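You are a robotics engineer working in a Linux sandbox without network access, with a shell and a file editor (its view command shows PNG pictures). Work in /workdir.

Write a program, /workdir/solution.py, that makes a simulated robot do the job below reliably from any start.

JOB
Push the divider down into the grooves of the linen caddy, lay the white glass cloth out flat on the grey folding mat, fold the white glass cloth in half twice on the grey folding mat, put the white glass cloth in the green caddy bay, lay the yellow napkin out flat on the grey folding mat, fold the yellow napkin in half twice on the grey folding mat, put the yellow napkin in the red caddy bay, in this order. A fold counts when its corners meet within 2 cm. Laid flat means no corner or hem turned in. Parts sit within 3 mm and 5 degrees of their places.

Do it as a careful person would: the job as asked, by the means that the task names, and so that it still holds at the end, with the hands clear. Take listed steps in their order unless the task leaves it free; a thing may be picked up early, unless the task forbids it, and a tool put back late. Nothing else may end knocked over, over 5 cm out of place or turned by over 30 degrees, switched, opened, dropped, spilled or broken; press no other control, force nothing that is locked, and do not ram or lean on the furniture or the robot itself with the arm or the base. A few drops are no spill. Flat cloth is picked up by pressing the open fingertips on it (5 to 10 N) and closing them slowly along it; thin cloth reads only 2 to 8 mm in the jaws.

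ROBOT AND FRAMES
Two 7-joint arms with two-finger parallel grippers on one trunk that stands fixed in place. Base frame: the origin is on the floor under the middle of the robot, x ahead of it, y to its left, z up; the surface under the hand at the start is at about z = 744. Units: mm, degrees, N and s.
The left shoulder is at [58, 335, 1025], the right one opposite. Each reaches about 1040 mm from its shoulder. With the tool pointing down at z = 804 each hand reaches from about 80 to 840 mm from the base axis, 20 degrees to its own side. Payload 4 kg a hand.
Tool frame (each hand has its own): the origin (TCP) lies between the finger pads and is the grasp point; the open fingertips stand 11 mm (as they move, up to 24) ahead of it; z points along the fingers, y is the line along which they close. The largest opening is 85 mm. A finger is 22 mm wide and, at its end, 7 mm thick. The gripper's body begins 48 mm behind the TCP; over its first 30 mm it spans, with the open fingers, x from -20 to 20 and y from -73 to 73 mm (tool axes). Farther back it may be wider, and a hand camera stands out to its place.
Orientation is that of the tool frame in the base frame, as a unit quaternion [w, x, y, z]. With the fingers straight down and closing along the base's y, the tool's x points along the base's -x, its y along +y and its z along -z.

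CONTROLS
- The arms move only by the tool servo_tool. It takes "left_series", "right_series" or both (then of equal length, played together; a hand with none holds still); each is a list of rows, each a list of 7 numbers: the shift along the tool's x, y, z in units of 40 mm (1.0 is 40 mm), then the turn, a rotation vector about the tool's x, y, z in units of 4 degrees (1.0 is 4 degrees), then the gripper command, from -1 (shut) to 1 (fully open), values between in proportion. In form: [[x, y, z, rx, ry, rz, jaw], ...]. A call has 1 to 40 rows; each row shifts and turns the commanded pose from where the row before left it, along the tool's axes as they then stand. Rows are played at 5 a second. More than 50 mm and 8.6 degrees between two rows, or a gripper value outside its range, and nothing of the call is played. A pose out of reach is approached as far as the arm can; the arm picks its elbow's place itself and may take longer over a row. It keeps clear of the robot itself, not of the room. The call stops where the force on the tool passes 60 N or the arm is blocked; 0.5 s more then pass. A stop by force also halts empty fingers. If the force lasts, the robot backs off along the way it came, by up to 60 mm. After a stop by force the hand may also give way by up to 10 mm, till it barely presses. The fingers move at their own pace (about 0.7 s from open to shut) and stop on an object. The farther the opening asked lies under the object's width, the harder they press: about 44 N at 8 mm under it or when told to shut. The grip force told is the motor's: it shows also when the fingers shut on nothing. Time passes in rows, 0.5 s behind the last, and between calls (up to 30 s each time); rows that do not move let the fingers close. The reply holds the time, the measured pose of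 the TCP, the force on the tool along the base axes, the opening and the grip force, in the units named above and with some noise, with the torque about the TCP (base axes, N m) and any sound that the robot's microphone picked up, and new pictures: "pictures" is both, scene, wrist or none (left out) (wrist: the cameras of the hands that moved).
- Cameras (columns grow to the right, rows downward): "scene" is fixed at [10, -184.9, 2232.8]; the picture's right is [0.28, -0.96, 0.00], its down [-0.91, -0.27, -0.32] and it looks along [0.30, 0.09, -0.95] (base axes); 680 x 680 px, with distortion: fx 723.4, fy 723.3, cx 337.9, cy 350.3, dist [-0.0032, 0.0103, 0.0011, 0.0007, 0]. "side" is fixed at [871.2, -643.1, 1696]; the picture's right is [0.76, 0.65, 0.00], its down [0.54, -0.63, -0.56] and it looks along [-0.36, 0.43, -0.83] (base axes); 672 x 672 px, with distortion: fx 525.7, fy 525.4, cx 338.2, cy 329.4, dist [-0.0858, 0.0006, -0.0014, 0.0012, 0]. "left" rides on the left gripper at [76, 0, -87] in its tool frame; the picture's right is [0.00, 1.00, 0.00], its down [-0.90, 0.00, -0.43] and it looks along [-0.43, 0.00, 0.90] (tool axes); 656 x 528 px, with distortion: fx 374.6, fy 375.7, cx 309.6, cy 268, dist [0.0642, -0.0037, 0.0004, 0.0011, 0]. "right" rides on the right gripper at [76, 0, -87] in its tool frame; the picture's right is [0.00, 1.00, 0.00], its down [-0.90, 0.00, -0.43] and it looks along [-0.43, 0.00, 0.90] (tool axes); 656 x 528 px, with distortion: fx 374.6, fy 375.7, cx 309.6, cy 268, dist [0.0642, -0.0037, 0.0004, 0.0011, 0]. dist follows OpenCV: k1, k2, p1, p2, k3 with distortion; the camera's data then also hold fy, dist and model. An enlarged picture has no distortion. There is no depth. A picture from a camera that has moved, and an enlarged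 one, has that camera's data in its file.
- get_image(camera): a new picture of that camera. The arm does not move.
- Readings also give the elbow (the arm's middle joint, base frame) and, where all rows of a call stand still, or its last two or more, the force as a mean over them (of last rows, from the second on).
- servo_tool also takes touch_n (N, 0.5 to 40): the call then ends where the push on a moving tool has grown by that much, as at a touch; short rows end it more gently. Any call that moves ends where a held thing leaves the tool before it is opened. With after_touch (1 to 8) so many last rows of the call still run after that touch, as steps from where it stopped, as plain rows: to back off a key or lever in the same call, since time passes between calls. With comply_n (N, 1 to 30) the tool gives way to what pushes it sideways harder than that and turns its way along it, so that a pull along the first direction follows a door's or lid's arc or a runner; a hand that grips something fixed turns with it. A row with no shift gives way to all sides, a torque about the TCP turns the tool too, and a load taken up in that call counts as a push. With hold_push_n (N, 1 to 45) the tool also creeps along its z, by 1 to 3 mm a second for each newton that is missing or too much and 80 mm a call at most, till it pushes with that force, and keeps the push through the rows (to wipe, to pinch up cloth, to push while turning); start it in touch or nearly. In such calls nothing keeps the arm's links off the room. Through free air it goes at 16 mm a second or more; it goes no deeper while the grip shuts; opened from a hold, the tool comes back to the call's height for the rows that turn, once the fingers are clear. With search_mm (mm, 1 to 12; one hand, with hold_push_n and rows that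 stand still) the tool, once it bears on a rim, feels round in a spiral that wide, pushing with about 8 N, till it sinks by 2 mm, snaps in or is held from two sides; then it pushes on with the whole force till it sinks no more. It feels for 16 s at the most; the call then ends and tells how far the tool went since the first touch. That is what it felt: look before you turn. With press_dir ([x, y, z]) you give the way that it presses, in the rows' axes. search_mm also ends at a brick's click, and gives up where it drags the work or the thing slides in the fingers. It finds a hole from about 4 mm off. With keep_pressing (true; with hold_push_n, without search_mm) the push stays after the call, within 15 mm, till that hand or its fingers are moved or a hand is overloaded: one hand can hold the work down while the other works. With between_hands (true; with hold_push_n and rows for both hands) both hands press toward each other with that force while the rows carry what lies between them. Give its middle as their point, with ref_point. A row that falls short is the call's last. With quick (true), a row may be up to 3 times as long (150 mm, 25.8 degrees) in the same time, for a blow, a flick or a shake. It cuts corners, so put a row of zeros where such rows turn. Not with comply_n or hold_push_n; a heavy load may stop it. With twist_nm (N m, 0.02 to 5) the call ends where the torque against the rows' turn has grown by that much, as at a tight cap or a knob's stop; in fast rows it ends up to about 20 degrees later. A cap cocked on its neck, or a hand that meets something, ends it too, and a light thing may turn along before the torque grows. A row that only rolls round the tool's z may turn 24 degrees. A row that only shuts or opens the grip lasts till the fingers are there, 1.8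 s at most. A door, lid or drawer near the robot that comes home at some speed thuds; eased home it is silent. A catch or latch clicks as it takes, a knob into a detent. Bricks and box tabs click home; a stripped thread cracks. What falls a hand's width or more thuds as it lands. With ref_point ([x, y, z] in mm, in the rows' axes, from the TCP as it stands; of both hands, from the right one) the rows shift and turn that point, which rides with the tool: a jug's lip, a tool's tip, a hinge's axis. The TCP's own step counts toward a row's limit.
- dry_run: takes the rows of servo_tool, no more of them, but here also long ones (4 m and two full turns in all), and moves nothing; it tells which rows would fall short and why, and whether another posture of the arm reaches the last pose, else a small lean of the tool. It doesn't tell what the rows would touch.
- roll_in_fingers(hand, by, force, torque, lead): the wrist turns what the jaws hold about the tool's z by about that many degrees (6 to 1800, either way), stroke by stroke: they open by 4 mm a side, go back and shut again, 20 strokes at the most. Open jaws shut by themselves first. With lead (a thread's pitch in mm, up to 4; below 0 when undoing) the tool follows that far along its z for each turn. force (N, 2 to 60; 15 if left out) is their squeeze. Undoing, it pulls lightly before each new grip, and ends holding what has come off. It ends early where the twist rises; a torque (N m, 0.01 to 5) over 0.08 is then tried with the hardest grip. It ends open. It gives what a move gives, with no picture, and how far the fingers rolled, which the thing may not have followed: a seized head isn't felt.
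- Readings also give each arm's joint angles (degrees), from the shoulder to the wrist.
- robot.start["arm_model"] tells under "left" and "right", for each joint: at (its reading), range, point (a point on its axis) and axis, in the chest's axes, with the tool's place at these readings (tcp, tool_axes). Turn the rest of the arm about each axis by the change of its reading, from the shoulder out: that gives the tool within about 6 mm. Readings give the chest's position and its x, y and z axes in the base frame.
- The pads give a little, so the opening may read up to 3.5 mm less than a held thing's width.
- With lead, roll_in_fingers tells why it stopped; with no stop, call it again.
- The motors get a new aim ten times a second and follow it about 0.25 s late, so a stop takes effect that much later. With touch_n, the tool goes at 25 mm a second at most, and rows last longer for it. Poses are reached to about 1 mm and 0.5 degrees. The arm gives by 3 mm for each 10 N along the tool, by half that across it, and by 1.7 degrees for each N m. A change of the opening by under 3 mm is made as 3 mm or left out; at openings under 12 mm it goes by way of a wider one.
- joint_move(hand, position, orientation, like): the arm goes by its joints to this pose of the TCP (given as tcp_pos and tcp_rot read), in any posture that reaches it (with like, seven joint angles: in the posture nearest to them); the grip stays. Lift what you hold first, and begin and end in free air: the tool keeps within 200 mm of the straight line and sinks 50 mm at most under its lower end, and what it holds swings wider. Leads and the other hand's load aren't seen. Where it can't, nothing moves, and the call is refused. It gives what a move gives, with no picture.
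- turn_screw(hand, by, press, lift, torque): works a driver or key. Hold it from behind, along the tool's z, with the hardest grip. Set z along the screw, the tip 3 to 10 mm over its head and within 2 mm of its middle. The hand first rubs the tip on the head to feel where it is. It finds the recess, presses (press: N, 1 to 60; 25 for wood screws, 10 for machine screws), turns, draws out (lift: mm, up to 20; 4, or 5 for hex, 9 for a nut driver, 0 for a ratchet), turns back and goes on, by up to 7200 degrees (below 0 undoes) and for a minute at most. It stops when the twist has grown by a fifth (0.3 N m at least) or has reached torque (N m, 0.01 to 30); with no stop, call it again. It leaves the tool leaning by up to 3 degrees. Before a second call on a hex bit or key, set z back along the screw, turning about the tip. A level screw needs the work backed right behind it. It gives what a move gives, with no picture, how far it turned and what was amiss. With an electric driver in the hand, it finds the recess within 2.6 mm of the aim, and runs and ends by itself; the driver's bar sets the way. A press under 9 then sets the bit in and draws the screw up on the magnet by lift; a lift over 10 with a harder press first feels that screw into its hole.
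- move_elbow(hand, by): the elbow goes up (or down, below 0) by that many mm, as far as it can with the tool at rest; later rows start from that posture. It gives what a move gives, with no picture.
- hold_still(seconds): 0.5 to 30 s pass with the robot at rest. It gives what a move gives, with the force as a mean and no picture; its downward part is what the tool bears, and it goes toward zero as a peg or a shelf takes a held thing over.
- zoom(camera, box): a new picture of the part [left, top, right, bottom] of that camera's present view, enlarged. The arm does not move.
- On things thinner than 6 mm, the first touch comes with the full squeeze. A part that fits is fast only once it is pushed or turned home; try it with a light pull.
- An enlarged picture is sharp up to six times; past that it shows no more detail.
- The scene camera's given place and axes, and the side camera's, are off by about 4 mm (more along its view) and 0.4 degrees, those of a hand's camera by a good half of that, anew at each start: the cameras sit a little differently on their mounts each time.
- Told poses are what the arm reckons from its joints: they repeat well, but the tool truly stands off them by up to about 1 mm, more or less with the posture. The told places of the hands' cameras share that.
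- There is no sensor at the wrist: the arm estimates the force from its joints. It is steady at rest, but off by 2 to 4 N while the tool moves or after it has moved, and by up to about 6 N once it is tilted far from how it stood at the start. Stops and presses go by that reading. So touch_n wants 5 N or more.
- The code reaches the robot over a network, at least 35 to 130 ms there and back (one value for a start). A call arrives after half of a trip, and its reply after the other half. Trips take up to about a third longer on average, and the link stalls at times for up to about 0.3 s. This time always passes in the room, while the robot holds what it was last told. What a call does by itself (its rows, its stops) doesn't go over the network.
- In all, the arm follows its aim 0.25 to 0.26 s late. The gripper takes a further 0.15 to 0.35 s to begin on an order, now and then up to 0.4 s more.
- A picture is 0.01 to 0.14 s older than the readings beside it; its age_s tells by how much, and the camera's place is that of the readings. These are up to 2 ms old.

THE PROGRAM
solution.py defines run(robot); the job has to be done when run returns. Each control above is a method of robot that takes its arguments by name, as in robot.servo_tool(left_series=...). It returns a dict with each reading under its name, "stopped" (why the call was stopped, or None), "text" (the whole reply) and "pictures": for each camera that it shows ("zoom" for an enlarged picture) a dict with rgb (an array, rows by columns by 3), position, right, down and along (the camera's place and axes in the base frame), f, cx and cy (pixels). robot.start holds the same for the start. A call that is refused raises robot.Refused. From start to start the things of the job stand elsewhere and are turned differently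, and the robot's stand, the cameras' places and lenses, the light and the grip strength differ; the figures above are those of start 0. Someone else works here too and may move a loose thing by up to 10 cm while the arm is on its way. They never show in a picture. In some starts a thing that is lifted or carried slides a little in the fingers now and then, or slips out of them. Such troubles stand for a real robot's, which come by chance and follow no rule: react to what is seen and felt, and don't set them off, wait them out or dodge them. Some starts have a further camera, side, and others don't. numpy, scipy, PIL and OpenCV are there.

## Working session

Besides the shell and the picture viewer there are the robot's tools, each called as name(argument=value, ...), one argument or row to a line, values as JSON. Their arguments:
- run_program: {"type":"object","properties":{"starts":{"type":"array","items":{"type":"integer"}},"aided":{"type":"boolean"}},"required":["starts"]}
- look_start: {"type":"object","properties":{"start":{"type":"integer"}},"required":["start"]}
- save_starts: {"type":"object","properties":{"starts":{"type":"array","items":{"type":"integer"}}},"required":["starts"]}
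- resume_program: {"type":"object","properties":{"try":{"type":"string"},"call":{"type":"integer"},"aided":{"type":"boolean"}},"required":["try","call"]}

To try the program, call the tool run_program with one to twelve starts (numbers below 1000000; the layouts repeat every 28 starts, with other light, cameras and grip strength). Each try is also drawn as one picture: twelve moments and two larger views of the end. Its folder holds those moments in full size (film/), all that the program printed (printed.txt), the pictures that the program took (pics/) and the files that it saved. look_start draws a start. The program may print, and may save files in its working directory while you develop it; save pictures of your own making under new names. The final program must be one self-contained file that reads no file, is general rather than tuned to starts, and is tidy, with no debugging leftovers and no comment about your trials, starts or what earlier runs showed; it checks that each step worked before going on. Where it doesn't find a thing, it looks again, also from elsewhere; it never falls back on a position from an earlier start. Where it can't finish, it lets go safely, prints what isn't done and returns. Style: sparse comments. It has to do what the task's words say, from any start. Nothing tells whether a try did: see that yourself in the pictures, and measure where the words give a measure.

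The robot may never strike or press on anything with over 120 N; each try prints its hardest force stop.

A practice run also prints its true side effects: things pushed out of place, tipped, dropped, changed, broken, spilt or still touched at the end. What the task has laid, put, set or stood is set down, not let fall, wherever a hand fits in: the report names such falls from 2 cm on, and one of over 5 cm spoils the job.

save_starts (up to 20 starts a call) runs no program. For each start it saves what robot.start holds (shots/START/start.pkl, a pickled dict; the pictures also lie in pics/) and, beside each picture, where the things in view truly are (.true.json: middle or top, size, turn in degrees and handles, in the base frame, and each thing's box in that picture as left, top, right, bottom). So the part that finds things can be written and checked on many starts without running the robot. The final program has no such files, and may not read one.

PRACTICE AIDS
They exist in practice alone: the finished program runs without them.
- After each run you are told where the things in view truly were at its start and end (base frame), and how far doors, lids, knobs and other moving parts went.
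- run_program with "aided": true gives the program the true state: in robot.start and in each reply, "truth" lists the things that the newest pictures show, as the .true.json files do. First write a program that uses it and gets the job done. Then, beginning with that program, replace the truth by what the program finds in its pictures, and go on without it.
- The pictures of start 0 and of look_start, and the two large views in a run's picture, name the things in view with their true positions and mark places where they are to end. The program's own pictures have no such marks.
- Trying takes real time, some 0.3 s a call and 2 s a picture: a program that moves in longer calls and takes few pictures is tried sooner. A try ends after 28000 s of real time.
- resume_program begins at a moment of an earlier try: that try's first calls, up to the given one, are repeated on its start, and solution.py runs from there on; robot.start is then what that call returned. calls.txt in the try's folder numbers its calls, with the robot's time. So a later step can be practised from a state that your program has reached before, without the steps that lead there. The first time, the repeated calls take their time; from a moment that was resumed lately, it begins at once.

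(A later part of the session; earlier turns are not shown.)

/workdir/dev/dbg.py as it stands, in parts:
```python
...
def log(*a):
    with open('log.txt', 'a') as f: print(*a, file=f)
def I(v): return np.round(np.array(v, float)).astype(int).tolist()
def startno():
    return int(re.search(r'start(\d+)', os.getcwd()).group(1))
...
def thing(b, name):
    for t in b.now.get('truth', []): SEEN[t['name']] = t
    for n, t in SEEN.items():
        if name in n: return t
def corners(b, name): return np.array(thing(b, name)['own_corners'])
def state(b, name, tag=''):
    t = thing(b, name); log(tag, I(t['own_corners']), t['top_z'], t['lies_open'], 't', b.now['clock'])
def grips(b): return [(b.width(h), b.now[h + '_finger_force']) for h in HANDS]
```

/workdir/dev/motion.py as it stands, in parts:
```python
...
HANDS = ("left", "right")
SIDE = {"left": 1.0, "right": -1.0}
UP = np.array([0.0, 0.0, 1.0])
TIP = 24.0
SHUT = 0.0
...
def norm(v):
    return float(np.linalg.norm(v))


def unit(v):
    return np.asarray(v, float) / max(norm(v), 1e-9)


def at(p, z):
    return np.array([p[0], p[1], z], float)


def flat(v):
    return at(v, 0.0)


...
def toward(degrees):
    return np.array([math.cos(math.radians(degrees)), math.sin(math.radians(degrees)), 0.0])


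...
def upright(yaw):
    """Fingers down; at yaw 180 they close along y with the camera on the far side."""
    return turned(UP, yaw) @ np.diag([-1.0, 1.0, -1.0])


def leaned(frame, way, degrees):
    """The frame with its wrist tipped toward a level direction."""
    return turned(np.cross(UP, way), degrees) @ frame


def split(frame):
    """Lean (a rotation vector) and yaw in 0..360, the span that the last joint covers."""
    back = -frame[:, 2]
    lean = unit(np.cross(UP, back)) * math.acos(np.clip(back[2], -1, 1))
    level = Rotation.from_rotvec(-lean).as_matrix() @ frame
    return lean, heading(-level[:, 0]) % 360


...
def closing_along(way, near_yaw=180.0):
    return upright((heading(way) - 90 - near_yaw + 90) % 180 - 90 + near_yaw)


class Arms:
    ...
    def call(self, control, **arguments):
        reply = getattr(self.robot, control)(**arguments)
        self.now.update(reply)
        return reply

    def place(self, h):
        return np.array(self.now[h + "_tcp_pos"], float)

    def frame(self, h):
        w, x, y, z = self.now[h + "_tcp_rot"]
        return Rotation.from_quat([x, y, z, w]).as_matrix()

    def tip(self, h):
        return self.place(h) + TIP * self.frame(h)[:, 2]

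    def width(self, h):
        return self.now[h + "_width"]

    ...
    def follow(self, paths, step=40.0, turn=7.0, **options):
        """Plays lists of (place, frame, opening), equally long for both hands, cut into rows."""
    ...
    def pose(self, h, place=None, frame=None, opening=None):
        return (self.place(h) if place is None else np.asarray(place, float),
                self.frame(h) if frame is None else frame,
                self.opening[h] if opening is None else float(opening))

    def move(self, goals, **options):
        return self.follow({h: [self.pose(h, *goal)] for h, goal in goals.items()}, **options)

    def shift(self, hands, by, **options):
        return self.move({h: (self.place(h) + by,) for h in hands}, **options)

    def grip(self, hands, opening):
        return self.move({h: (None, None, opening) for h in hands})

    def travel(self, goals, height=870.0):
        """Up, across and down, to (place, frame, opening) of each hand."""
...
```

```bash
cd /workdir && cat dev/motion.py dev/dbg.py dev/e6.py
```

```text
import math

import cv2
import numpy as np
from scipy import ndimage, optimize
from scipy.spatial.transform import Rotation

HANDS = ("left", "right")
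SIDE = {"left": 1.0, "right": -1.0}
UP = np.array([0.0, 0.0, 1.0])
TIP = 24.0
SHUT = 0.0


class Trouble(Exception):
    pass


def norm(v):
    return float(np.linalg.norm(v))


def unit(v):
    return np.asarray(v, float) / max(norm(v), 1e-9)


def at(p, z):
    return np.array([p[0], p[1], z], float)


def flat(v):
    return at(v, 0.0)


def heading(v):
    return math.degrees(math.atan2(v[1], v[0]))


def toward(degrees):
    return np.array([math.cos(math.radians(degrees)), math.sin(math.radians(degrees)), 0.0])


def turned(axis, degrees):
    return Rotation.from_rotvec(unit(axis) * math.radians(degrees)).as_matrix()


def upright(yaw):
    """Fingers down; at yaw 180 they close along y with the camera on the far side."""
    return turned(UP, yaw) @ np.diag([-1.0, 1.0, -1.0])


def leaned(frame, way, degrees):
    """The frame with its wrist tipped toward a level direction."""
    return turned(np.cross(UP, way), degrees) @ frame


def split(frame):
    """Lean (a rotation vector) and yaw in 0..360, the span that the last joint covers."""
    back = -frame[:, 2]
    lean = unit(np.cross(UP, back)) * math.acos(np.clip(back[2], -1, 1))
    level = Rotation.from_rotvec(-lean).as_matrix() @ frame
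    return lean, heading(-level[:, 0]) % 360


def blend(a, b, t):
    (lean_a, yaw_a), (lean_b, yaw_b) = split(a), split(b)
    lean = Rotation.from_rotvec(lean_a + (lean_b - lean_a) * t).as_matrix()
    return lean @ upright(yaw_a + (yaw_b - yaw_a) * t)


def angle_between(a, b):
    return math.degrees(Rotation.from_matrix(a.T @ b).magnitude())


def closing_along(way, near_yaw=180.0):
    return upright((heading(way) - 90 - near_yaw + 90) % 180 - 90 + near_yaw)


class Arms:
    def __init__(self, robot):
        self.robot = robot
        self.now = dict(robot.start)
        self.opening = {h: 85.0 for h in HANDS}
        chest = np.array(robot.start["chest position"], float)
        self.shoulder, self.span, self.hand_length = {}, {}, {}
        for h in HANDS:
            model = robot.start["arm_model"][h]
            points = np.array(model["point"], float)
            self.shoulder[h] = chest + points[1]
            self.span[h] = norm(points[3] - points[1]) + norm(points[5] - points[3])
            self.hand_length[h] = norm(model["tcp"] - points[5])

    def call(self, control, **arguments):
        reply = getattr(self.robot, control)(**arguments)
        self.now.update(reply)
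        return reply

    def place(self, h):
        return np.array(self.now[h + "_tcp_pos"], float)

    def frame(self, h):
        w, x, y, z = self.now[h + "_tcp_rot"]
        return Rotation.from_quat([x, y, z, w]).as_matrix()

    def tip(self, h):
        return self.place(h) + TIP * self.frame(h)[:, 2]

    def width(self, h):
        return self.now[h + "_width"]

    def force(self, h):
        return np.array(self.now[h + "_ft_force"], float)

    def spare_reach(self, h, place, frame):
        wrist = place - self.hand_length[h] * frame[:, 2]
        return self.span[h] - 12 - norm(wrist - self.shoulder[h])

    def rows(self, h, poses):
        p, f = self.place(h), self.frame(h)
        rows = []
        for q, g, opening in poses:
            turn = Rotation.from_matrix(f.T @ g).as_rotvec(degrees=True)
            rows.append([*map(float, f.T @ (q - p) / 40), *map(float, turn / 4), opening / 42.5 - 1])
            p, f = q, g
        return rows

    def follow(self, paths, step=40.0, turn=7.0, **options):
        """Plays lists of (place, frame, opening), equally long for both hands, cut into rows."""
        last = {h: (self.place(h), self.frame(h)) for h in paths}
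        poses = {h: [] for h in paths}
        for i in range(len(next(iter(paths.values())))):
            count = 1
            for h, path in paths.items():
                (p, f), (q, g, _) = last[h], path[i]
                swing = sum(angle_between(blend(f, g, t), blend(f, g, t + 0.5)) for t in (0, 0.5))
                count = max(count, math.ceil(norm(q - p) / step), math.ceil(swing / turn))
            for h, path in paths.items():
                (p, f), (q, g, opening) = last[h], path[i]
                poses[h] += [(p + (q - p) * k / count, blend(f, g, k / count), opening)
                             for k in range(1, count + 1)]
                last[h] = q, g
        total = len(next(iter(poses.values())))
        for i in range(0, total, 40):
            series = {h + "_series": self.rows(h, poses[h][i:i + 40]) for h in poses}
            reply = self.call("servo_tool", **series, **options)
            for h in poses:
                self.opening[h] = poses[h][i:i + 40][-1][2]
            if reply["stopped"]:
                break
        return reply

    def pose(self, h, place=None, frame=None, opening=None):
        return (self.place(h) if place is None else np.asarray(place, float),
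                self.frame(h) if frame is None else frame,
                self.opening[h] if opening is None else float(opening))

    def move(self, goals, **options):
        return self.follow({h: [self.pose(h, *goal)] for h, goal in goals.items()}, **options)

    def shift(self, hands, by, **options):
        return self.move({h: (self.place(h) + by,) for h in hands}, **options)

    def grip(self, hands, opening):
        return self.move({h: (None, None, opening) for h in hands})

    def travel(self, goals, height=870.0):
        """Up, across and down, to (place, frame, opening) of each hand."""
        paths = {}
        for h, goal in goals.items():
            q, g, opening = self.pose(h, *goal)
            p = self.place(h)
            paths[h] = [self.pose(h, at(p, max(p[2], height))),
                        (at(q, max(q[2], height)), g, opening), (q, g, opening)]
        return self.follow(paths)

    def unwind(self):
        for h in HANDS:
            x, y, z, w = Rotation.from_matrix(upright(180)).as_quat()
            self.call("joint_move", hand=h, position=[430.0, SIDE[h] * 330, 1020.0],
                      orientation=[float(v) for v in (w, x, y, z)], like=[-25, 15, -30, 95, 8, 72, -10])

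import os, re, time
T0 = time.time()
def log(*a):
    with open('log.txt', 'a') as f: print(*a, file=f)
def I(v): return np.round(np.array(v, float)).astype(int).tolist()
def startno():
    return int(re.search(r'start(\d+)', os.getcwd()).group(1))
SEEN = {}
def thing(b, name):
    for t in b.now.get('truth', []): SEEN[t['name']] = t
    for n, t in SEEN.items():
        if name in n: return t
def corners(b, name): return np.array(thing(b, name)['own_corners'])
def state(b, name, tag=''):
    t = thing(b, name); log(tag, I(t['own_corners']), t['top_z'], t['lies_open'], 't', b.now['clock'])
def grips(b): return [(b.width(h), b.now[h + '_finger_force']) for h in HANDS]

X = np.array([1., 0, 0]); Y = np.array([0, 1., 0])
def pinch(b, spec, z, w=40, e=-3, roll=2.5, F=8, mode='inner', yaws=None):
    goals = {}
    for h, (p, d) in spec.items():
        f = leaned(closing_along(d, (yaws or {}).get(h, 180)), -d, roll)
        goals[h] = (at(p + d * (e + w / 2), z) - TIP * f[:, 2], f, w)
    b.travel({h: (g[0] + UP * 20, g[1], w) for h, g in goals.items()}, 820)
    b.move({h: (g[0] + UP * 2, g[1]) for h, g in goals.items()})
    err = [I(b.place(h) - goals[h][0]) for h in spec]
    b.follow({h: [b.pose(h)] * 4 for h in spec}, hold_push_n=F)
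    k = {'inner': .5, 'mid': 0, 'outer': -.5}[mode]
    ws = np.linspace(w, 13, 5)[1:]
    b.follow({h: [(b.place(h) + spec[h][1] * k * (w - x), b.frame(h), x) for x in ws] for h in spec}, hold_push_n=F)
    w1 = [b.width(h) for h in spec]
    b.grip(spec, SHUT)
    log('  pinch', err if np.abs(err).max() > 4 else '', w1, grips(b))

def lay(b, name, mat, L, W):
    for attempt in range(3):
        C = corners(b, name)
        spec = {}
        for h, c, o, f in (('left', C[0], C[1], C[3]), ('right', C[1], C[0], C[2])):
            u, v = unit(flat(o - c)), unit(flat(f - c))
            spec[h] = (c + v * 14, u)
        pinch(b, spec, 743, w=44, e=5, roll=0)
        r = b.shift(HANDS, np.array([8, 0, 40.]), step=15)
        C = corners(b, name)
        log('  lift', grips(b), [I(C[i] - b.tip(h)) for i, h in enumerate(HANDS)], r['stopped'])
        if min(b.width(h) for h in HANDS) > 1 and not r['stopped']: break
        b.shift(HANDS, np.array([-8, 0, -33.])); b.grip(HANDS, 40); b.shift(HANDS, UP * 40)
    else:
        return False
    sep = W - 2 * 49 + 14
    m0 = (b.tip('left') + b.tip('right')) / 2; u0 = unit(flat(b.tip('left') - b.tip('right'))); v0 = np.cross(u0, UP)
    def both(m, u, lean, opening=SHUT):
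        f = leaned(closing_along(u), -np.cross(u, UP), lean)
        return {h: (m + SIDE[h] * u * sep / 2 - TIP * f[:, 2], f, opening) for h in HANDS}
    def run(seq, **kw): return b.follow({h: [s[h] for s in seq] for h in HANDS}, **kw)
    top = 745 + L + 5
    xn = mat[0] - L / 2 + 5; xf = mat[0] + 160
    r = run([both(at(m0 + v0 * 100, 745 + 190), u0, 10), both(at(m0 + v0 * 150, top), u0, 20), both(np.array([xf, mat[1], top]), Y, 20)], step=30)
    state(b, name, ' hang'); log('   ', grips(b), r['stopped'], I(b.tip('left')), I(b.tip('right')))
    r = run([both(np.array([xf, mat[1], 745 + L - 35]), Y, 20), both(np.array([xf - 70, mat[1], 745 + L - 75]), Y, 15), both(np.array([xn + 30, mat[1], 745 + 25]), Y, 5), both(np.array([xn, mat[1], 745 + 6]), Y, 0)], step=20)
    b.move({h: (b.place(h) + SIDE[h] * Y * 25 + UP * 2, None, 50) for h in HANDS}, step=8)
    b.move({h: (b.place(h) + SIDE[h] * Y * 25 + UP * 25,) for h in HANDS})
    state(b, name, ' laid')
    return True

def look(b, mat, tag):
    b.travel({'left': (np.array([mat[0] - 50, mat[1] + 330, 950]), upright(180)), 'right': (np.array([mat[0] + 10, mat[1], 1020]), leaned(upright(180), toward(180), 12), 85)})
    b.call('get_image', camera='right')

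def fold(b, name, starts, ends, v, P, height, sweep, swing=0, yaws=None):
    w, e, roll = P
    hands = list(starts)
    pinch(b, {h: (starts[h], v) for h in hands}, 746 if len(hands) == 2 else 749, w=w, e=e, roll=roll, yaws=yaws)
    paths = {}
    for h in hands:
        a = b.tip(h); f = b.frame(h)
        z = at(ends[h] - v * (w + e + 0.35 * height), 746 + height)
        D = norm(flat(z - a)); path = []
        for s in np.linspace(0, 1, 17)[1:]:
            g = leaned(f, v, swing * s)
            q = a + (z - a) * (1 - math.cos(math.pi * s)) / 2 + UP * (0.42 * D - height / 2) * math.sin(math.pi * s) ** 1.3
            path.append((q - TIP * g[:, 2], g, SHUT))
        paths[h] = path
    r = b.follow(paths, pictures='wrist')
    state(b, name, ' over'); log('   ', grips(b), r['stopped'], [I(b.place(h) - paths[h][-1][0]) for h in hands])
    b.move({h: (b.place(h) + v * 20, None, 40) for h in hands}, step=7, pictures='wrist')
    state(b, name, ' open')
    if sweep: b.shift(hands, v * sweep, step=12)
    b.shift(hands, v * 20 + UP * 30)
    state(b, name, ' free')

def run(robot):
    b = Arms(robot); k = startno() // 28 % 12
    mat = np.array(thing(b, 'mat')['top'])
    b.unwind()
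    if not lay(b, 'white', mat, 280, 360): return
    C = corners(b, 'white')
    P = [(40, -3, 2.5), (36, 4, 0), (44, 5, 0)][k % 3]
    R = [(7, 45), (16, 45), (30, 0), (45, 0)][k // 3]
    log('fold', P, R)
    u = unit(flat(C[2] - C[3])); u2 = unit(flat(C[1] - C[0])); v = unit(flat(C[0] + C[1] - C[2] - C[3]))
    fold(b, 'white', dict(left=C[3] + u * 16, right=C[2] - u * 16), dict(left=C[0] + u2 * 16, right=C[1] - u2 * 16), v, P, *R, yaws=dict(left=265, right=95))
    look(b, mat, 'fold')
    C = corners(b, 'white'); log('gaps', I(C[3] - C[0]), I(C[2] - C[1]))
    v = unit(flat(C[1] + C[2] - C[0] - C[3])); n = np.cross(UP, v)
    a = min(C[0], C[3], key=lambda c: c @ v); a = a + n * (((C[0] + C[3]) / 2 - a) @ n + 66)
    z = (C[1] + C[2]) / 2 + n * 66
    fold(b, 'white', dict(right=a), dict(right=z), v, (P[0] + 4, P[1], P[2] * 1.6), max(R[0], 12) + 4, R[1], swing=[0, 30, 0, 40][k // 3])
    look(b, mat, 'fold')
    C = corners(b, 'white'); log('gaps', I(C - C[1]), time.time() - T0)
```

```bash
cd /workdir && cat dev/e5.py dev/truth.py dev/mont.py; ls runs/008_start11 runs/008_start11/*/ | head -60; cat runs/008_start11/log.txt
```

```text
def slide(b, h, p, by, z):
    f = closing_along(by)
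    b.travel({h: (at(p, z + TIP + 12), f, SHUT)}, 830)
    b.move({h: (at(p, z + TIP + 1),)})
    b.follow({h: [b.pose(h)] * 3}, hold_push_n=5)
    b.shift([h], by, step=12, hold_push_n=5)
    b.shift([h], UP * 40)

def pinch(b, spec, z, w=40, e=-3, roll=4, F=7, mode='inner', lean=0, yaws=None):
    # spec: hand -> (edge point, inward dir)
    goals = {}
    for h, (p, d) in spec.items():
        f = closing_along(d, (yaws or {}).get(h, 180))
        if lean:
            o = 'left' if h == 'right' else 'right'
            a = np.cross(UP, d); a = a * np.sign(a @ (p - spec[o][0]))
            f = leaned(f, a, lean)
        f = leaned(f, -d, roll)
        goals[h] = (at(p + d * (e + w / 2), z[h] + 11 * math.sin(math.radians(lean))) - TIP * f[:, 2], f, w)
    b.travel({h: (g[0] + UP * 20, g[1], w) for h, g in goals.items()}, 820)
    b.move({h: (g[0] + UP * 3, g[1]) for h, g in goals.items()})
    err = {h: I(b.place(h) - goals[h][0]) for h in spec}
    b.follow({h: [b.pose(h)] * 4 for h in spec}, hold_push_n=F)
    k = {'inner': .5, 'mid': 0, 'outer': -.5}[mode]
    ws = np.linspace(w, 10, 6)[1:]
    b.follow({h: [(b.place(h) + spec[h][1] * k * (w - x), b.frame(h), x) for x in ws] for h in spec}, hold_push_n=F)
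    b.grip(spec, SHUT)
    log('  pinch', err, grips(b), b.now['clock'])

def lay(b, name, mat, L, W, k):
    for attempt in range(3):
        C = corners(b, name)
        edge = mat[0] - 210
        for h, c, o, f in (('left', C[0], C[1], C[3]), ('right', C[1], C[0], C[2])):
            u, v = unit(flat(o - c)), unit(flat(f - c))
            by = np.zeros(3)
            x = c[0] - 0.8 * max(0, 741 - c[2])
            if x < edge + 3: by[0] = edge + 10 - x
            if h == 'right' and c[0] + by[0] > mat[0] - 175 - 28 and c[1] < mat[1] + 215 + 14 and not (c[0] > mat[0] - 175 and c[1] < mat[1] + 215 - 55):
                by[1] = mat[1] + 215 + 20 - c[1]
            if norm(by) > 0:
                p = c + u * 45 + v * 30
                p[0] = max(p[0], edge + 18)
                slide(b, h, p, by, 744); state(b, name, f' slid {h} {I(by)}')
        C = corners(b, name)
        spec = {}; z = {}
        for h, c, o, f in (('left', C[0], C[1], C[3]), ('right', C[1], C[0], C[2])):
            u, v = unit(flat(o - c)), unit(flat(f - c))
            spec[h] = (c + v * 14, u); z[h] = 744
        pinch(b, spec, z, mode=['inner', 'mid'][k % 2])
        sep = norm(b.place('left') - b.place('right'))
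        r = b.shift(HANDS, np.array([8, 0, 40.]), step=15)
        C = corners(b, name)
        log('  lift', grips(b), [I(C[i] - b.tip(h)) for i, h in enumerate(HANDS)], round(sep), r['stopped'])
        if min(b.width(h) for h in HANDS) > 1 and not r['stopped']: break
        b.shift(HANDS, np.array([-8, 0, -33.])); b.grip(HANDS, 40); b.shift(HANDS, UP * 40)
    else:
        return False
    sep = min(sep, W - 60)
    m0 = (b.tip('left') + b.tip('right')) / 2; u0 = unit(flat(b.tip('left') - b.tip('right'))); v0 = np.cross(u0, UP)
    Y = np.array([0, 1., 0])
    def both(m, u, lean, opening=SHUT):
        f = leaned(closing_along(u), -np.cross(u, UP), lean)
        return {h: (m + SIDE[h] * u * sep / 2 - TIP * f[:, 2], f, opening) for h in HANDS}
    def run(seq, **kw): return b.follow({h: [s[h] for s in seq] for h in HANDS}, **kw)
    top = 745 + L + 20
    xn = mat[0] - L / 2 + 14; xf = mat[0] + min(L / 2 + 25, 160)
    r = run([both(at(m0 + v0 * 100, 745 + 200), u0, 20), both(at(m0 + v0 * 150, top), u0, 35), both(np.array([xf, mat[1], top]), Y, 35)], step=30)
    state(b, name, ' hang'); log('   ', grips(b), r['stopped'], I(b.tip('left')), I(b.tip('right')))
    r = run([both(np.array([xf, mat[1], 745 + L]), Y, 35), both(np.array([xn + 25, mat[1], 745 + 30]), Y, 5), both(np.array([xn, mat[1], 745 + 5]), Y, 0)], step=20)
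    state(b, name, ' laid')
    b.move({h: (b.place(h) + SIDE[h] * Y * 20 + UP * 2, None, 45) for h in HANDS}, step=5)
    b.shift(HANDS, UP * 40)
    state(b, name, ' free')
    return True

def look(b, mat, tag):
    b.travel({'left': (np.array([mat[0] - 50, mat[1] + 330, 950]), upright(180)), 'right': (np.array([mat[0] + 10, mat[1], 1020]), leaned(upright(180), toward(180), 12), 85)})
    b.call('get_image', camera='right')

def fold(b, name, mat, starts, ends, kind, w, e, roll, lean=0, swing=0, short=0, yaws=None, drop=6, hi=0.42):
    # starts/ends: hand -> corner
    v = unit(flat(sum(ends.values()) - sum(starts.values())))
    spec = {}; U = {}
    for h in HANDS:
        o = 'left' if h == 'right' else 'right'
        U[h] = u = unit(flat(starts[o] - starts[h]))
        spec[h] = (starts[h] + v * 14, u) if kind == 'B' else (starts[h] + u * 16, v)
    pinch(b, spec, {h: 745 for h in HANDS}, w=w, e=e, roll=roll, lean=lean, yaws=yaws)
    paths = {}
    for h in HANDS:
        a = b.tip(h); f = b.frame(h)
        u = U[h]
        off_u = (a - starts[h]) @ u; off_v = (a - starts[h]) @ v
        z = at(ends[h] + u * off_u - v * (off_v + short), 748 + drop)
        D = norm(flat(z - a)); path = []
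        for s in np.linspace(0, 1, 15)[1:]:
            g = leaned(f, v, swing * s)
            q = a + (z - a) * (1 - math.cos(math.pi * s)) / 2 + UP * hi * D * math.sin(math.pi * s) ** 1.3 + UP * 11 * math.sin(math.radians(swing * s))
            path.append((q - TIP * g[:, 2], g, SHUT))
        paths[h] = path
    r = b.follow(paths, pictures='wrist')
    state(b, name, ' over'); log('   ', grips(b), r['stopped'], [I(b.place(h) - paths[h][-1][0]) for h in HANDS])
    if kind == 'B': b.move({h: (b.place(h) - U[h] * 20 + UP * 2, None, 45) for h in HANDS}, step=5)
    else: b.move({h: (b.place(h) + v * 20 + UP * 2, None, 45) for h in HANDS}, step=5)
    state(b, name, ' open')
    b.shift(HANDS, v * 25 + UP * 25); b.shift(HANDS, UP * 30)
    state(b, name, ' free')

def run(robot):
    b = Arms(robot); k = startno() % 12
    mat = np.array(thing(b, 'mat')['top']); log('mat', I(mat), 'variant', k)
    state(b, 'white', 'start')
    b.unwind()
    if not lay(b, 'white', mat, 280, 360, k): return
    look(b, mat, 'laid')
    C = corners(b, 'white')
    V = [dict(kind='B', w=40, e=-3, roll=4), dict(kind='B', w=40, e=-3, roll=4, swing=45), dict(kind='A', w=45, e=-3, roll=4), dict(kind='A', w=45, e=3, roll=0)][k % 4]
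    log('fold', V)
    if V.get('swing'):
        fold(b, 'white', mat, dict(left=C[3], right=C[2]), dict(left=C[0], right=C[1]), **V)
    else:
        fold(b, 'white', mat, dict(left=C[0], right=C[1]), dict(left=C[3], right=C[2]), yaws=dict(left=260, right=100) if V['kind'] == 'A' else None, **V)
    look(b, mat, 'fold')
    C = corners(b, 'white'); log('gaps', I(C[0] - C[3]), I(C[1] - C[2]), time.time() - T0)
import json,glob,pickle
def truth(s):
    T={}
    for f in glob.glob(f'/workdir/shots/{s}/pics/*.true.json'):
        for t in json.load(open(f))['things']: T[t['name']]=t
    return T
def start(s): return pickle.load(open(f'/workdir/shots/{s}/start.pkl','rb'))
import sys,glob
from PIL import Image, ImageDraw
def mont(files,out,cols=3,w=None):
    ims=[Image.open(f).convert('RGB') for f in files]
    w=w or max(i.width for i in ims)
    ims=[i.resize((w,int(i.height*w/i.width)),Image.LANCZOS) for i in ims]
    h=max(i.height for i in ims); rows=(len(ims)+cols-1)//cols
    W=Image.new('RGB',(cols*w,rows*h))
    for k,(i,f) in enumerate(zip(ims,files)):
        ImageDraw.Draw(i).text((3,3),'/'.join(f.split('/')[-3::2]) if '/pics/' in f else '/'.join(f.split('/')[-2:]),fill=(0,255,255))
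        W.paste(i,((k%cols)*w,(k//cols)*h))
    W.save(out)
if __name__=='__main__':
    mont(sys.argv[3:],'/workdir/pics/m.png',int(sys.argv[1]),int(sys.argv[2]))
runs/008_start11:
calls.txt
film
film.png
log.txt
pics
printed.txt
solution.py

runs/008_start11/film/:
00_0s.png
01_9s.png
02_23s.png
03_31s.png
04_38s.png
05_44s.png
06_59s.png
07_64s.png
08_71s.png
09_77s.png
10_89s.png
11_89s.png

runs/008_start11/pics/:
000_left.json
000_left.png
000_right.json
000_right.png
000_scene.json
000_scene.png
000_side.json
000_side.png
026_left.json
026_left.png
026_right.json
026_right.png
027_left.json
027_left.png
027_right.json
027_right.png
033_right.json
033_right.png
040_right.json
040_right.png
042_right.json
042_right.png
047_right.json
047_right.png
  pinch  [12.4, 12.4] [(2.7, 12.5), (2.7, 11.8)]
  lift [(2.7, 12.1), (2.7, 10.8)] [[-16, 10, -11], [-13, -7, -15]] None
 hang [[634, 51, 1012], [637, -238, 1012], [687, -289, 820], [666, 69, 817]] 1050.0 0.19 t 38.3
    [(2.7, 12.4), (2.7, 10.7)] None [645, 41, 1028] [645, -233, 1031]
 laid [[335, 76, 745], [339, -253, 745], [610, -281, 746], [612, 79, 745]] 759.0 1.0 t 45.9
fold (40, -3, 2.5) (7, 45)
  pinch  [13.2, 11.6] [(3.2, 3.2), (3.5, 4.6)]
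 over [[336, 83, 745], [342, -264, 748], [377, -252, 751], [390, 60, 748]] 770.0 0.5 t 63.2
    [(1.1, 27.0), (2.7, 4.1)] None [[-2, 2, -5], [-1, 0, -4]]
 open [[335, 83, 745], [340, -268, 746], [369, -255, 760], [389, 61, 748]] 769.0 0.5 t 64.4
 free [[333, 84, 745], [341, -269, 746], [320, -253, 761], [345, 67, 760]] 771.0 0.46 t 66.7
gaps [12, -17, 15] [-21, 16, 15]
  pinch  [11.9] [(40.5, 0.0), (6.5, 20.8)]
 over [[347, -179, 768], [341, -269, 746], [323, -255, 761], [349, -241, 762]] 786.0 0.26 t 82.5
    [(40.5, 0.1), (5.1, 17.2)] None [[-1, -4, -5]]
 open [[341, -252, 784], [341, -269, 747], [322, -255, 761], [339, -247, 752]] 784.0 0.26 t 83.7
 free [[337, -266, 780], [341, -269, 747], [318, -254, 760], [331, -247, 748]] 780.0 0.25 t 86.0
gaps [[-4, 3, 33], [0, 0, 0], [-23, 15, 13], [-10, 22, 1]] 270.70054960250854
```

View /workdir/start0/pics/000_scene.png

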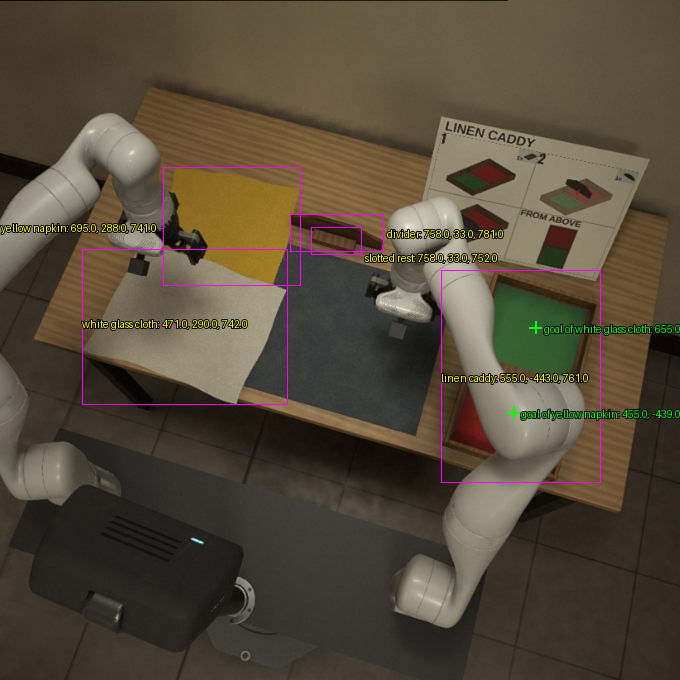

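```bash
cd /workdir && python -c "import mujoco" 2>&1 | tail -1
cat > dev/e7.py <<'EOF'

X = np.array([1., 0, 0]); Y = np.array([0, 1., 0])
def quick_unwind(b):
    for h in HANDS:
        pass
    rows = {}
    for h in HANDS:
        yaw = split(b.frame(h))[1]; yaw = yaw - 360 if yaw > 300 else yaw
        rows[h + '_series'] = [[0, 0, 0, 0, 0, -(180 - yaw) / 9 / 4, 1]] * 9
    b.call('servo_tool', **rows)
    log('unwound', [I(b.now[h + '_joint angles']) for h in HANDS])

def pinch(b, spec, z, w=44, e=5, roll=0, F=8, mode='inner', yaws=None):
    goals = {}
    for h, (p, d) in spec.items():
        f = leaned(closing_along(d, (yaws or {}).get(h, 180)), -d, roll)
        goals[h] = (at(p + d * (e + w / 2), z) - TIP * f[:, 2], f, w)
    b.travel({h: (g[0] + UP * 20, g[1], w) for h, g in goals.items()}, 820)
    b.move({h: (g[0] + UP * 2, g[1]) for h, g in goals.items()})
    err = [I(b.place(h) - goals[h][0]) for h in spec]
    b.follow({h: [b.pose(h)] * 4 for h in spec}, hold_push_n=F)
    k = {'inner': .5, 'mid': 0, 'outer': -.5}[mode]
    ws = np.linspace(w, 13, 5)[1:]
    b.follow({h: [(b.place(h) + spec[h][1] * k * (w - x), b.frame(h), x) for x in ws] for h in spec}, hold_push_n=F)
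    b.grip(spec, SHUT)
    log('  pinch', err if np.abs(err).max() > 4 else '', grips(b))

def both(m, u, sep, lean, opening=SHUT):
    f = leaned(closing_along(u), -np.cross(u, UP), lean)
    return {h: (m + SIDE[h] * u * sep / 2 - TIP * f[:, 2], f, opening) for h in HANDS}
def play(b, seq, **kw): return b.follow({h: [s[h] for s in seq] for h in HANDS}, **kw)

def lay(b, name, mat, L, W, height, extra):
    for attempt in range(3):
        C = corners(b, name)
        spec = {}
        for h, c, o, f in (('left', C[0], C[1], C[3]), ('right', C[1], C[0], C[2])):
            u, v = unit(flat(o - c)), unit(flat(f - c))
            spec[h] = (c + v * 14, u)
        pinch(b, spec, 743)
        r = b.shift(HANDS, np.array([8, 0, 40.]), step=15)
        if min(b.width(h) for h in HANDS) > 1 and not r['stopped']: break
        b.shift(HANDS, np.array([-8, 0, -33.])); b.grip(HANDS, 40); b.shift(HANDS, UP * 40)
    else:
        return False
    sep = W - 2 * 49 + 14
    m0 = (b.tip('left') + b.tip('right')) / 2; u0 = unit(flat(b.tip('left') - b.tip('right'))); v0 = np.cross(u0, UP)
    top = 745 + L + 5
    xn = mat[0] - L / 2 + 5 + 0.35 * height; xf = mat[0] + 160
    r = play(b, [both(at(m0 + v0 * 100, 745 + 190), u0, sep, 10), both(at(m0 + v0 * 150, top), u0, sep, 20), both(np.array([xf, mat[1], top]), Y, sep, 20)], step=30)
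    r = play(b, [both(np.array([xf, mat[1], 745 + L - 35]), Y, sep, 20), both(np.array([xf - 70, mat[1], 745 + L - 75]), Y, sep, 15), both(np.array([xn + 30, mat[1], 745 + height + 15]), Y, sep + extra, 5), both(np.array([xn, mat[1], 745 + height]), Y, sep + extra, 0)], step=20, pictures='wrist')
    state(b, name, ' down'); log('   ', grips(b), r['stopped'])
    b.move({h: (b.place(h) + SIDE[h] * Y * 25, None, 60) for h in HANDS}, step=9)
    b.move({h: (b.place(h) + SIDE[h] * Y * 15 + UP * 30,) for h in HANDS})
    C = corners(b, name)
    state(b, name, ' laid'); log('LAY', height, extra, 'sides', [round(norm(C[i] - C[(i + 1) % 4])) for i in range(4)], I(C[0] - mat), I(C[1] - mat), thing(b, name)['top_z'])
    return True

def look(b, mat, tag):
    b.travel({'left': (np.array([mat[0] - 50, mat[1] + 330, 950]), upright(180)), 'right': (np.array([mat[0] - 10, mat[1], 1040]), leaned(upright(180), toward(180), 10), 85)})
    b.call('get_image', camera='right')

def arc(b, ends, v, swing, rise=0.42):
    paths = {}
    for h, z in ends.items():
        a = b.tip(h); f = b.frame(h)
        D = norm(flat(z - a)); path = []
        for s in np.linspace(0, 1, 17)[1:]:
            g = leaned(f, v, swing * s)
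            q = a + (z - a) * (1 - math.cos(math.pi * s)) / 2 + UP * (rise * D - (z[2] - a[2]) / 2) * math.sin(math.pi * s) ** 1.3
            path.append((q - TIP * g[:, 2], g, SHUT))
        paths[h] = path
    return b.follow(paths, pictures='wrist')

def fold1(b, name, W, height, short):
    C = corners(b, name)
    u = unit(flat(C[3] - C[2])); v = np.cross(UP, u)
    pinch(b, dict(left=(C[3] + v * 14, -u), right=(C[2] + v * 14, u)), 746)
    m = (C[2] + C[3]) / 2; D = ((C[0] + C[1]) / 2 - m) @ v
    r = arc(b, {h: at(m + v * (D - short) + SIDE[h] * u * (W - 84) / 2, 746 + height) for h in HANDS}, v, 0, 0.46)
    state(b, name, ' over'); log('   ', grips(b), r['stopped'], I(b.tip('left')), I(b.tip('right')))
    b.move({h: (b.place(h) + SIDE[h] * u * 25, None, 60) for h in HANDS}, step=9)
    state(b, name, ' open')
    b.move({h: (b.place(h) + SIDE[h] * u * 15 + UP * 30,) for h in HANDS})
    C = corners(b, name)
    state(b, name, ' free'); log('FOLD1', height, short, 'gaps', I(C[3] - C[0]), I(C[2] - C[1]), 'width', round(norm(C[3] - C[2])), thing(b, name)['top_z'])

def fold2(b, name, height, short, e, swing):
    C = corners(b, name)
    v = unit(flat(C[1] + C[2] - C[0] - C[3])); n = np.cross(UP, v)
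    a = max(C[0], C[3], key=lambda c: c @ v); a = a + n * (max(C[0] @ n, C[3] @ n) - a @ n)
    pinch(b, dict(right=(a + v * 16, n)), 750, w=48, e=e, mode='mid', yaws=dict(right=100))
    z = b.tip('right'); z = at(z + v * (((C[1] + C[2]) / 2 - z) @ v - short), 750 + height)
    r = arc(b, dict(right=z), v, swing, 0.46)
    state(b, name, ' over'); log('   ', grips(b), r['stopped'], I(b.tip('right')))
    b.grip(['right'], 70)
    b.shift(['right'], UP * 40 + v * 10)
    C = corners(b, name)
    state(b, name, ' free'); log('FOLD2', height, short, e, swing, 'gaps', I(C - C[1]), thing(b, name)['top_z'])

def run(robot):
    b = Arms(robot); k = startno() // 28 % 12
    log('began', time.strftime('%X'))
    mat = np.array(thing(b, 'mat')['top'])
    quick_unwind(b)
    if not lay(b, 'white', mat, 280, 360, [6, 25, 40, 60][k % 4], [0, 8, 16][k // 4]): return
    look(b, mat, 'lay')
    H = [10, 25, 45][k % 3]
    fold1(b, 'white', 360, H, 22 + 0.4 * H)
    look(b, mat, 'fold')
    H = [15, 40][k % 2]
    fold2(b, 'white', H, 22 + 0.4 * H, [8, 35][k // 2 % 2], [0, 0, 30][k // 4])
    look(b, mat, 'fold')
    log('ended', time.strftime('%X'))
EOF
cat dev/motion.py dev/dbg.py dev/e7.py > solution.py
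```

```text
(no output)
```

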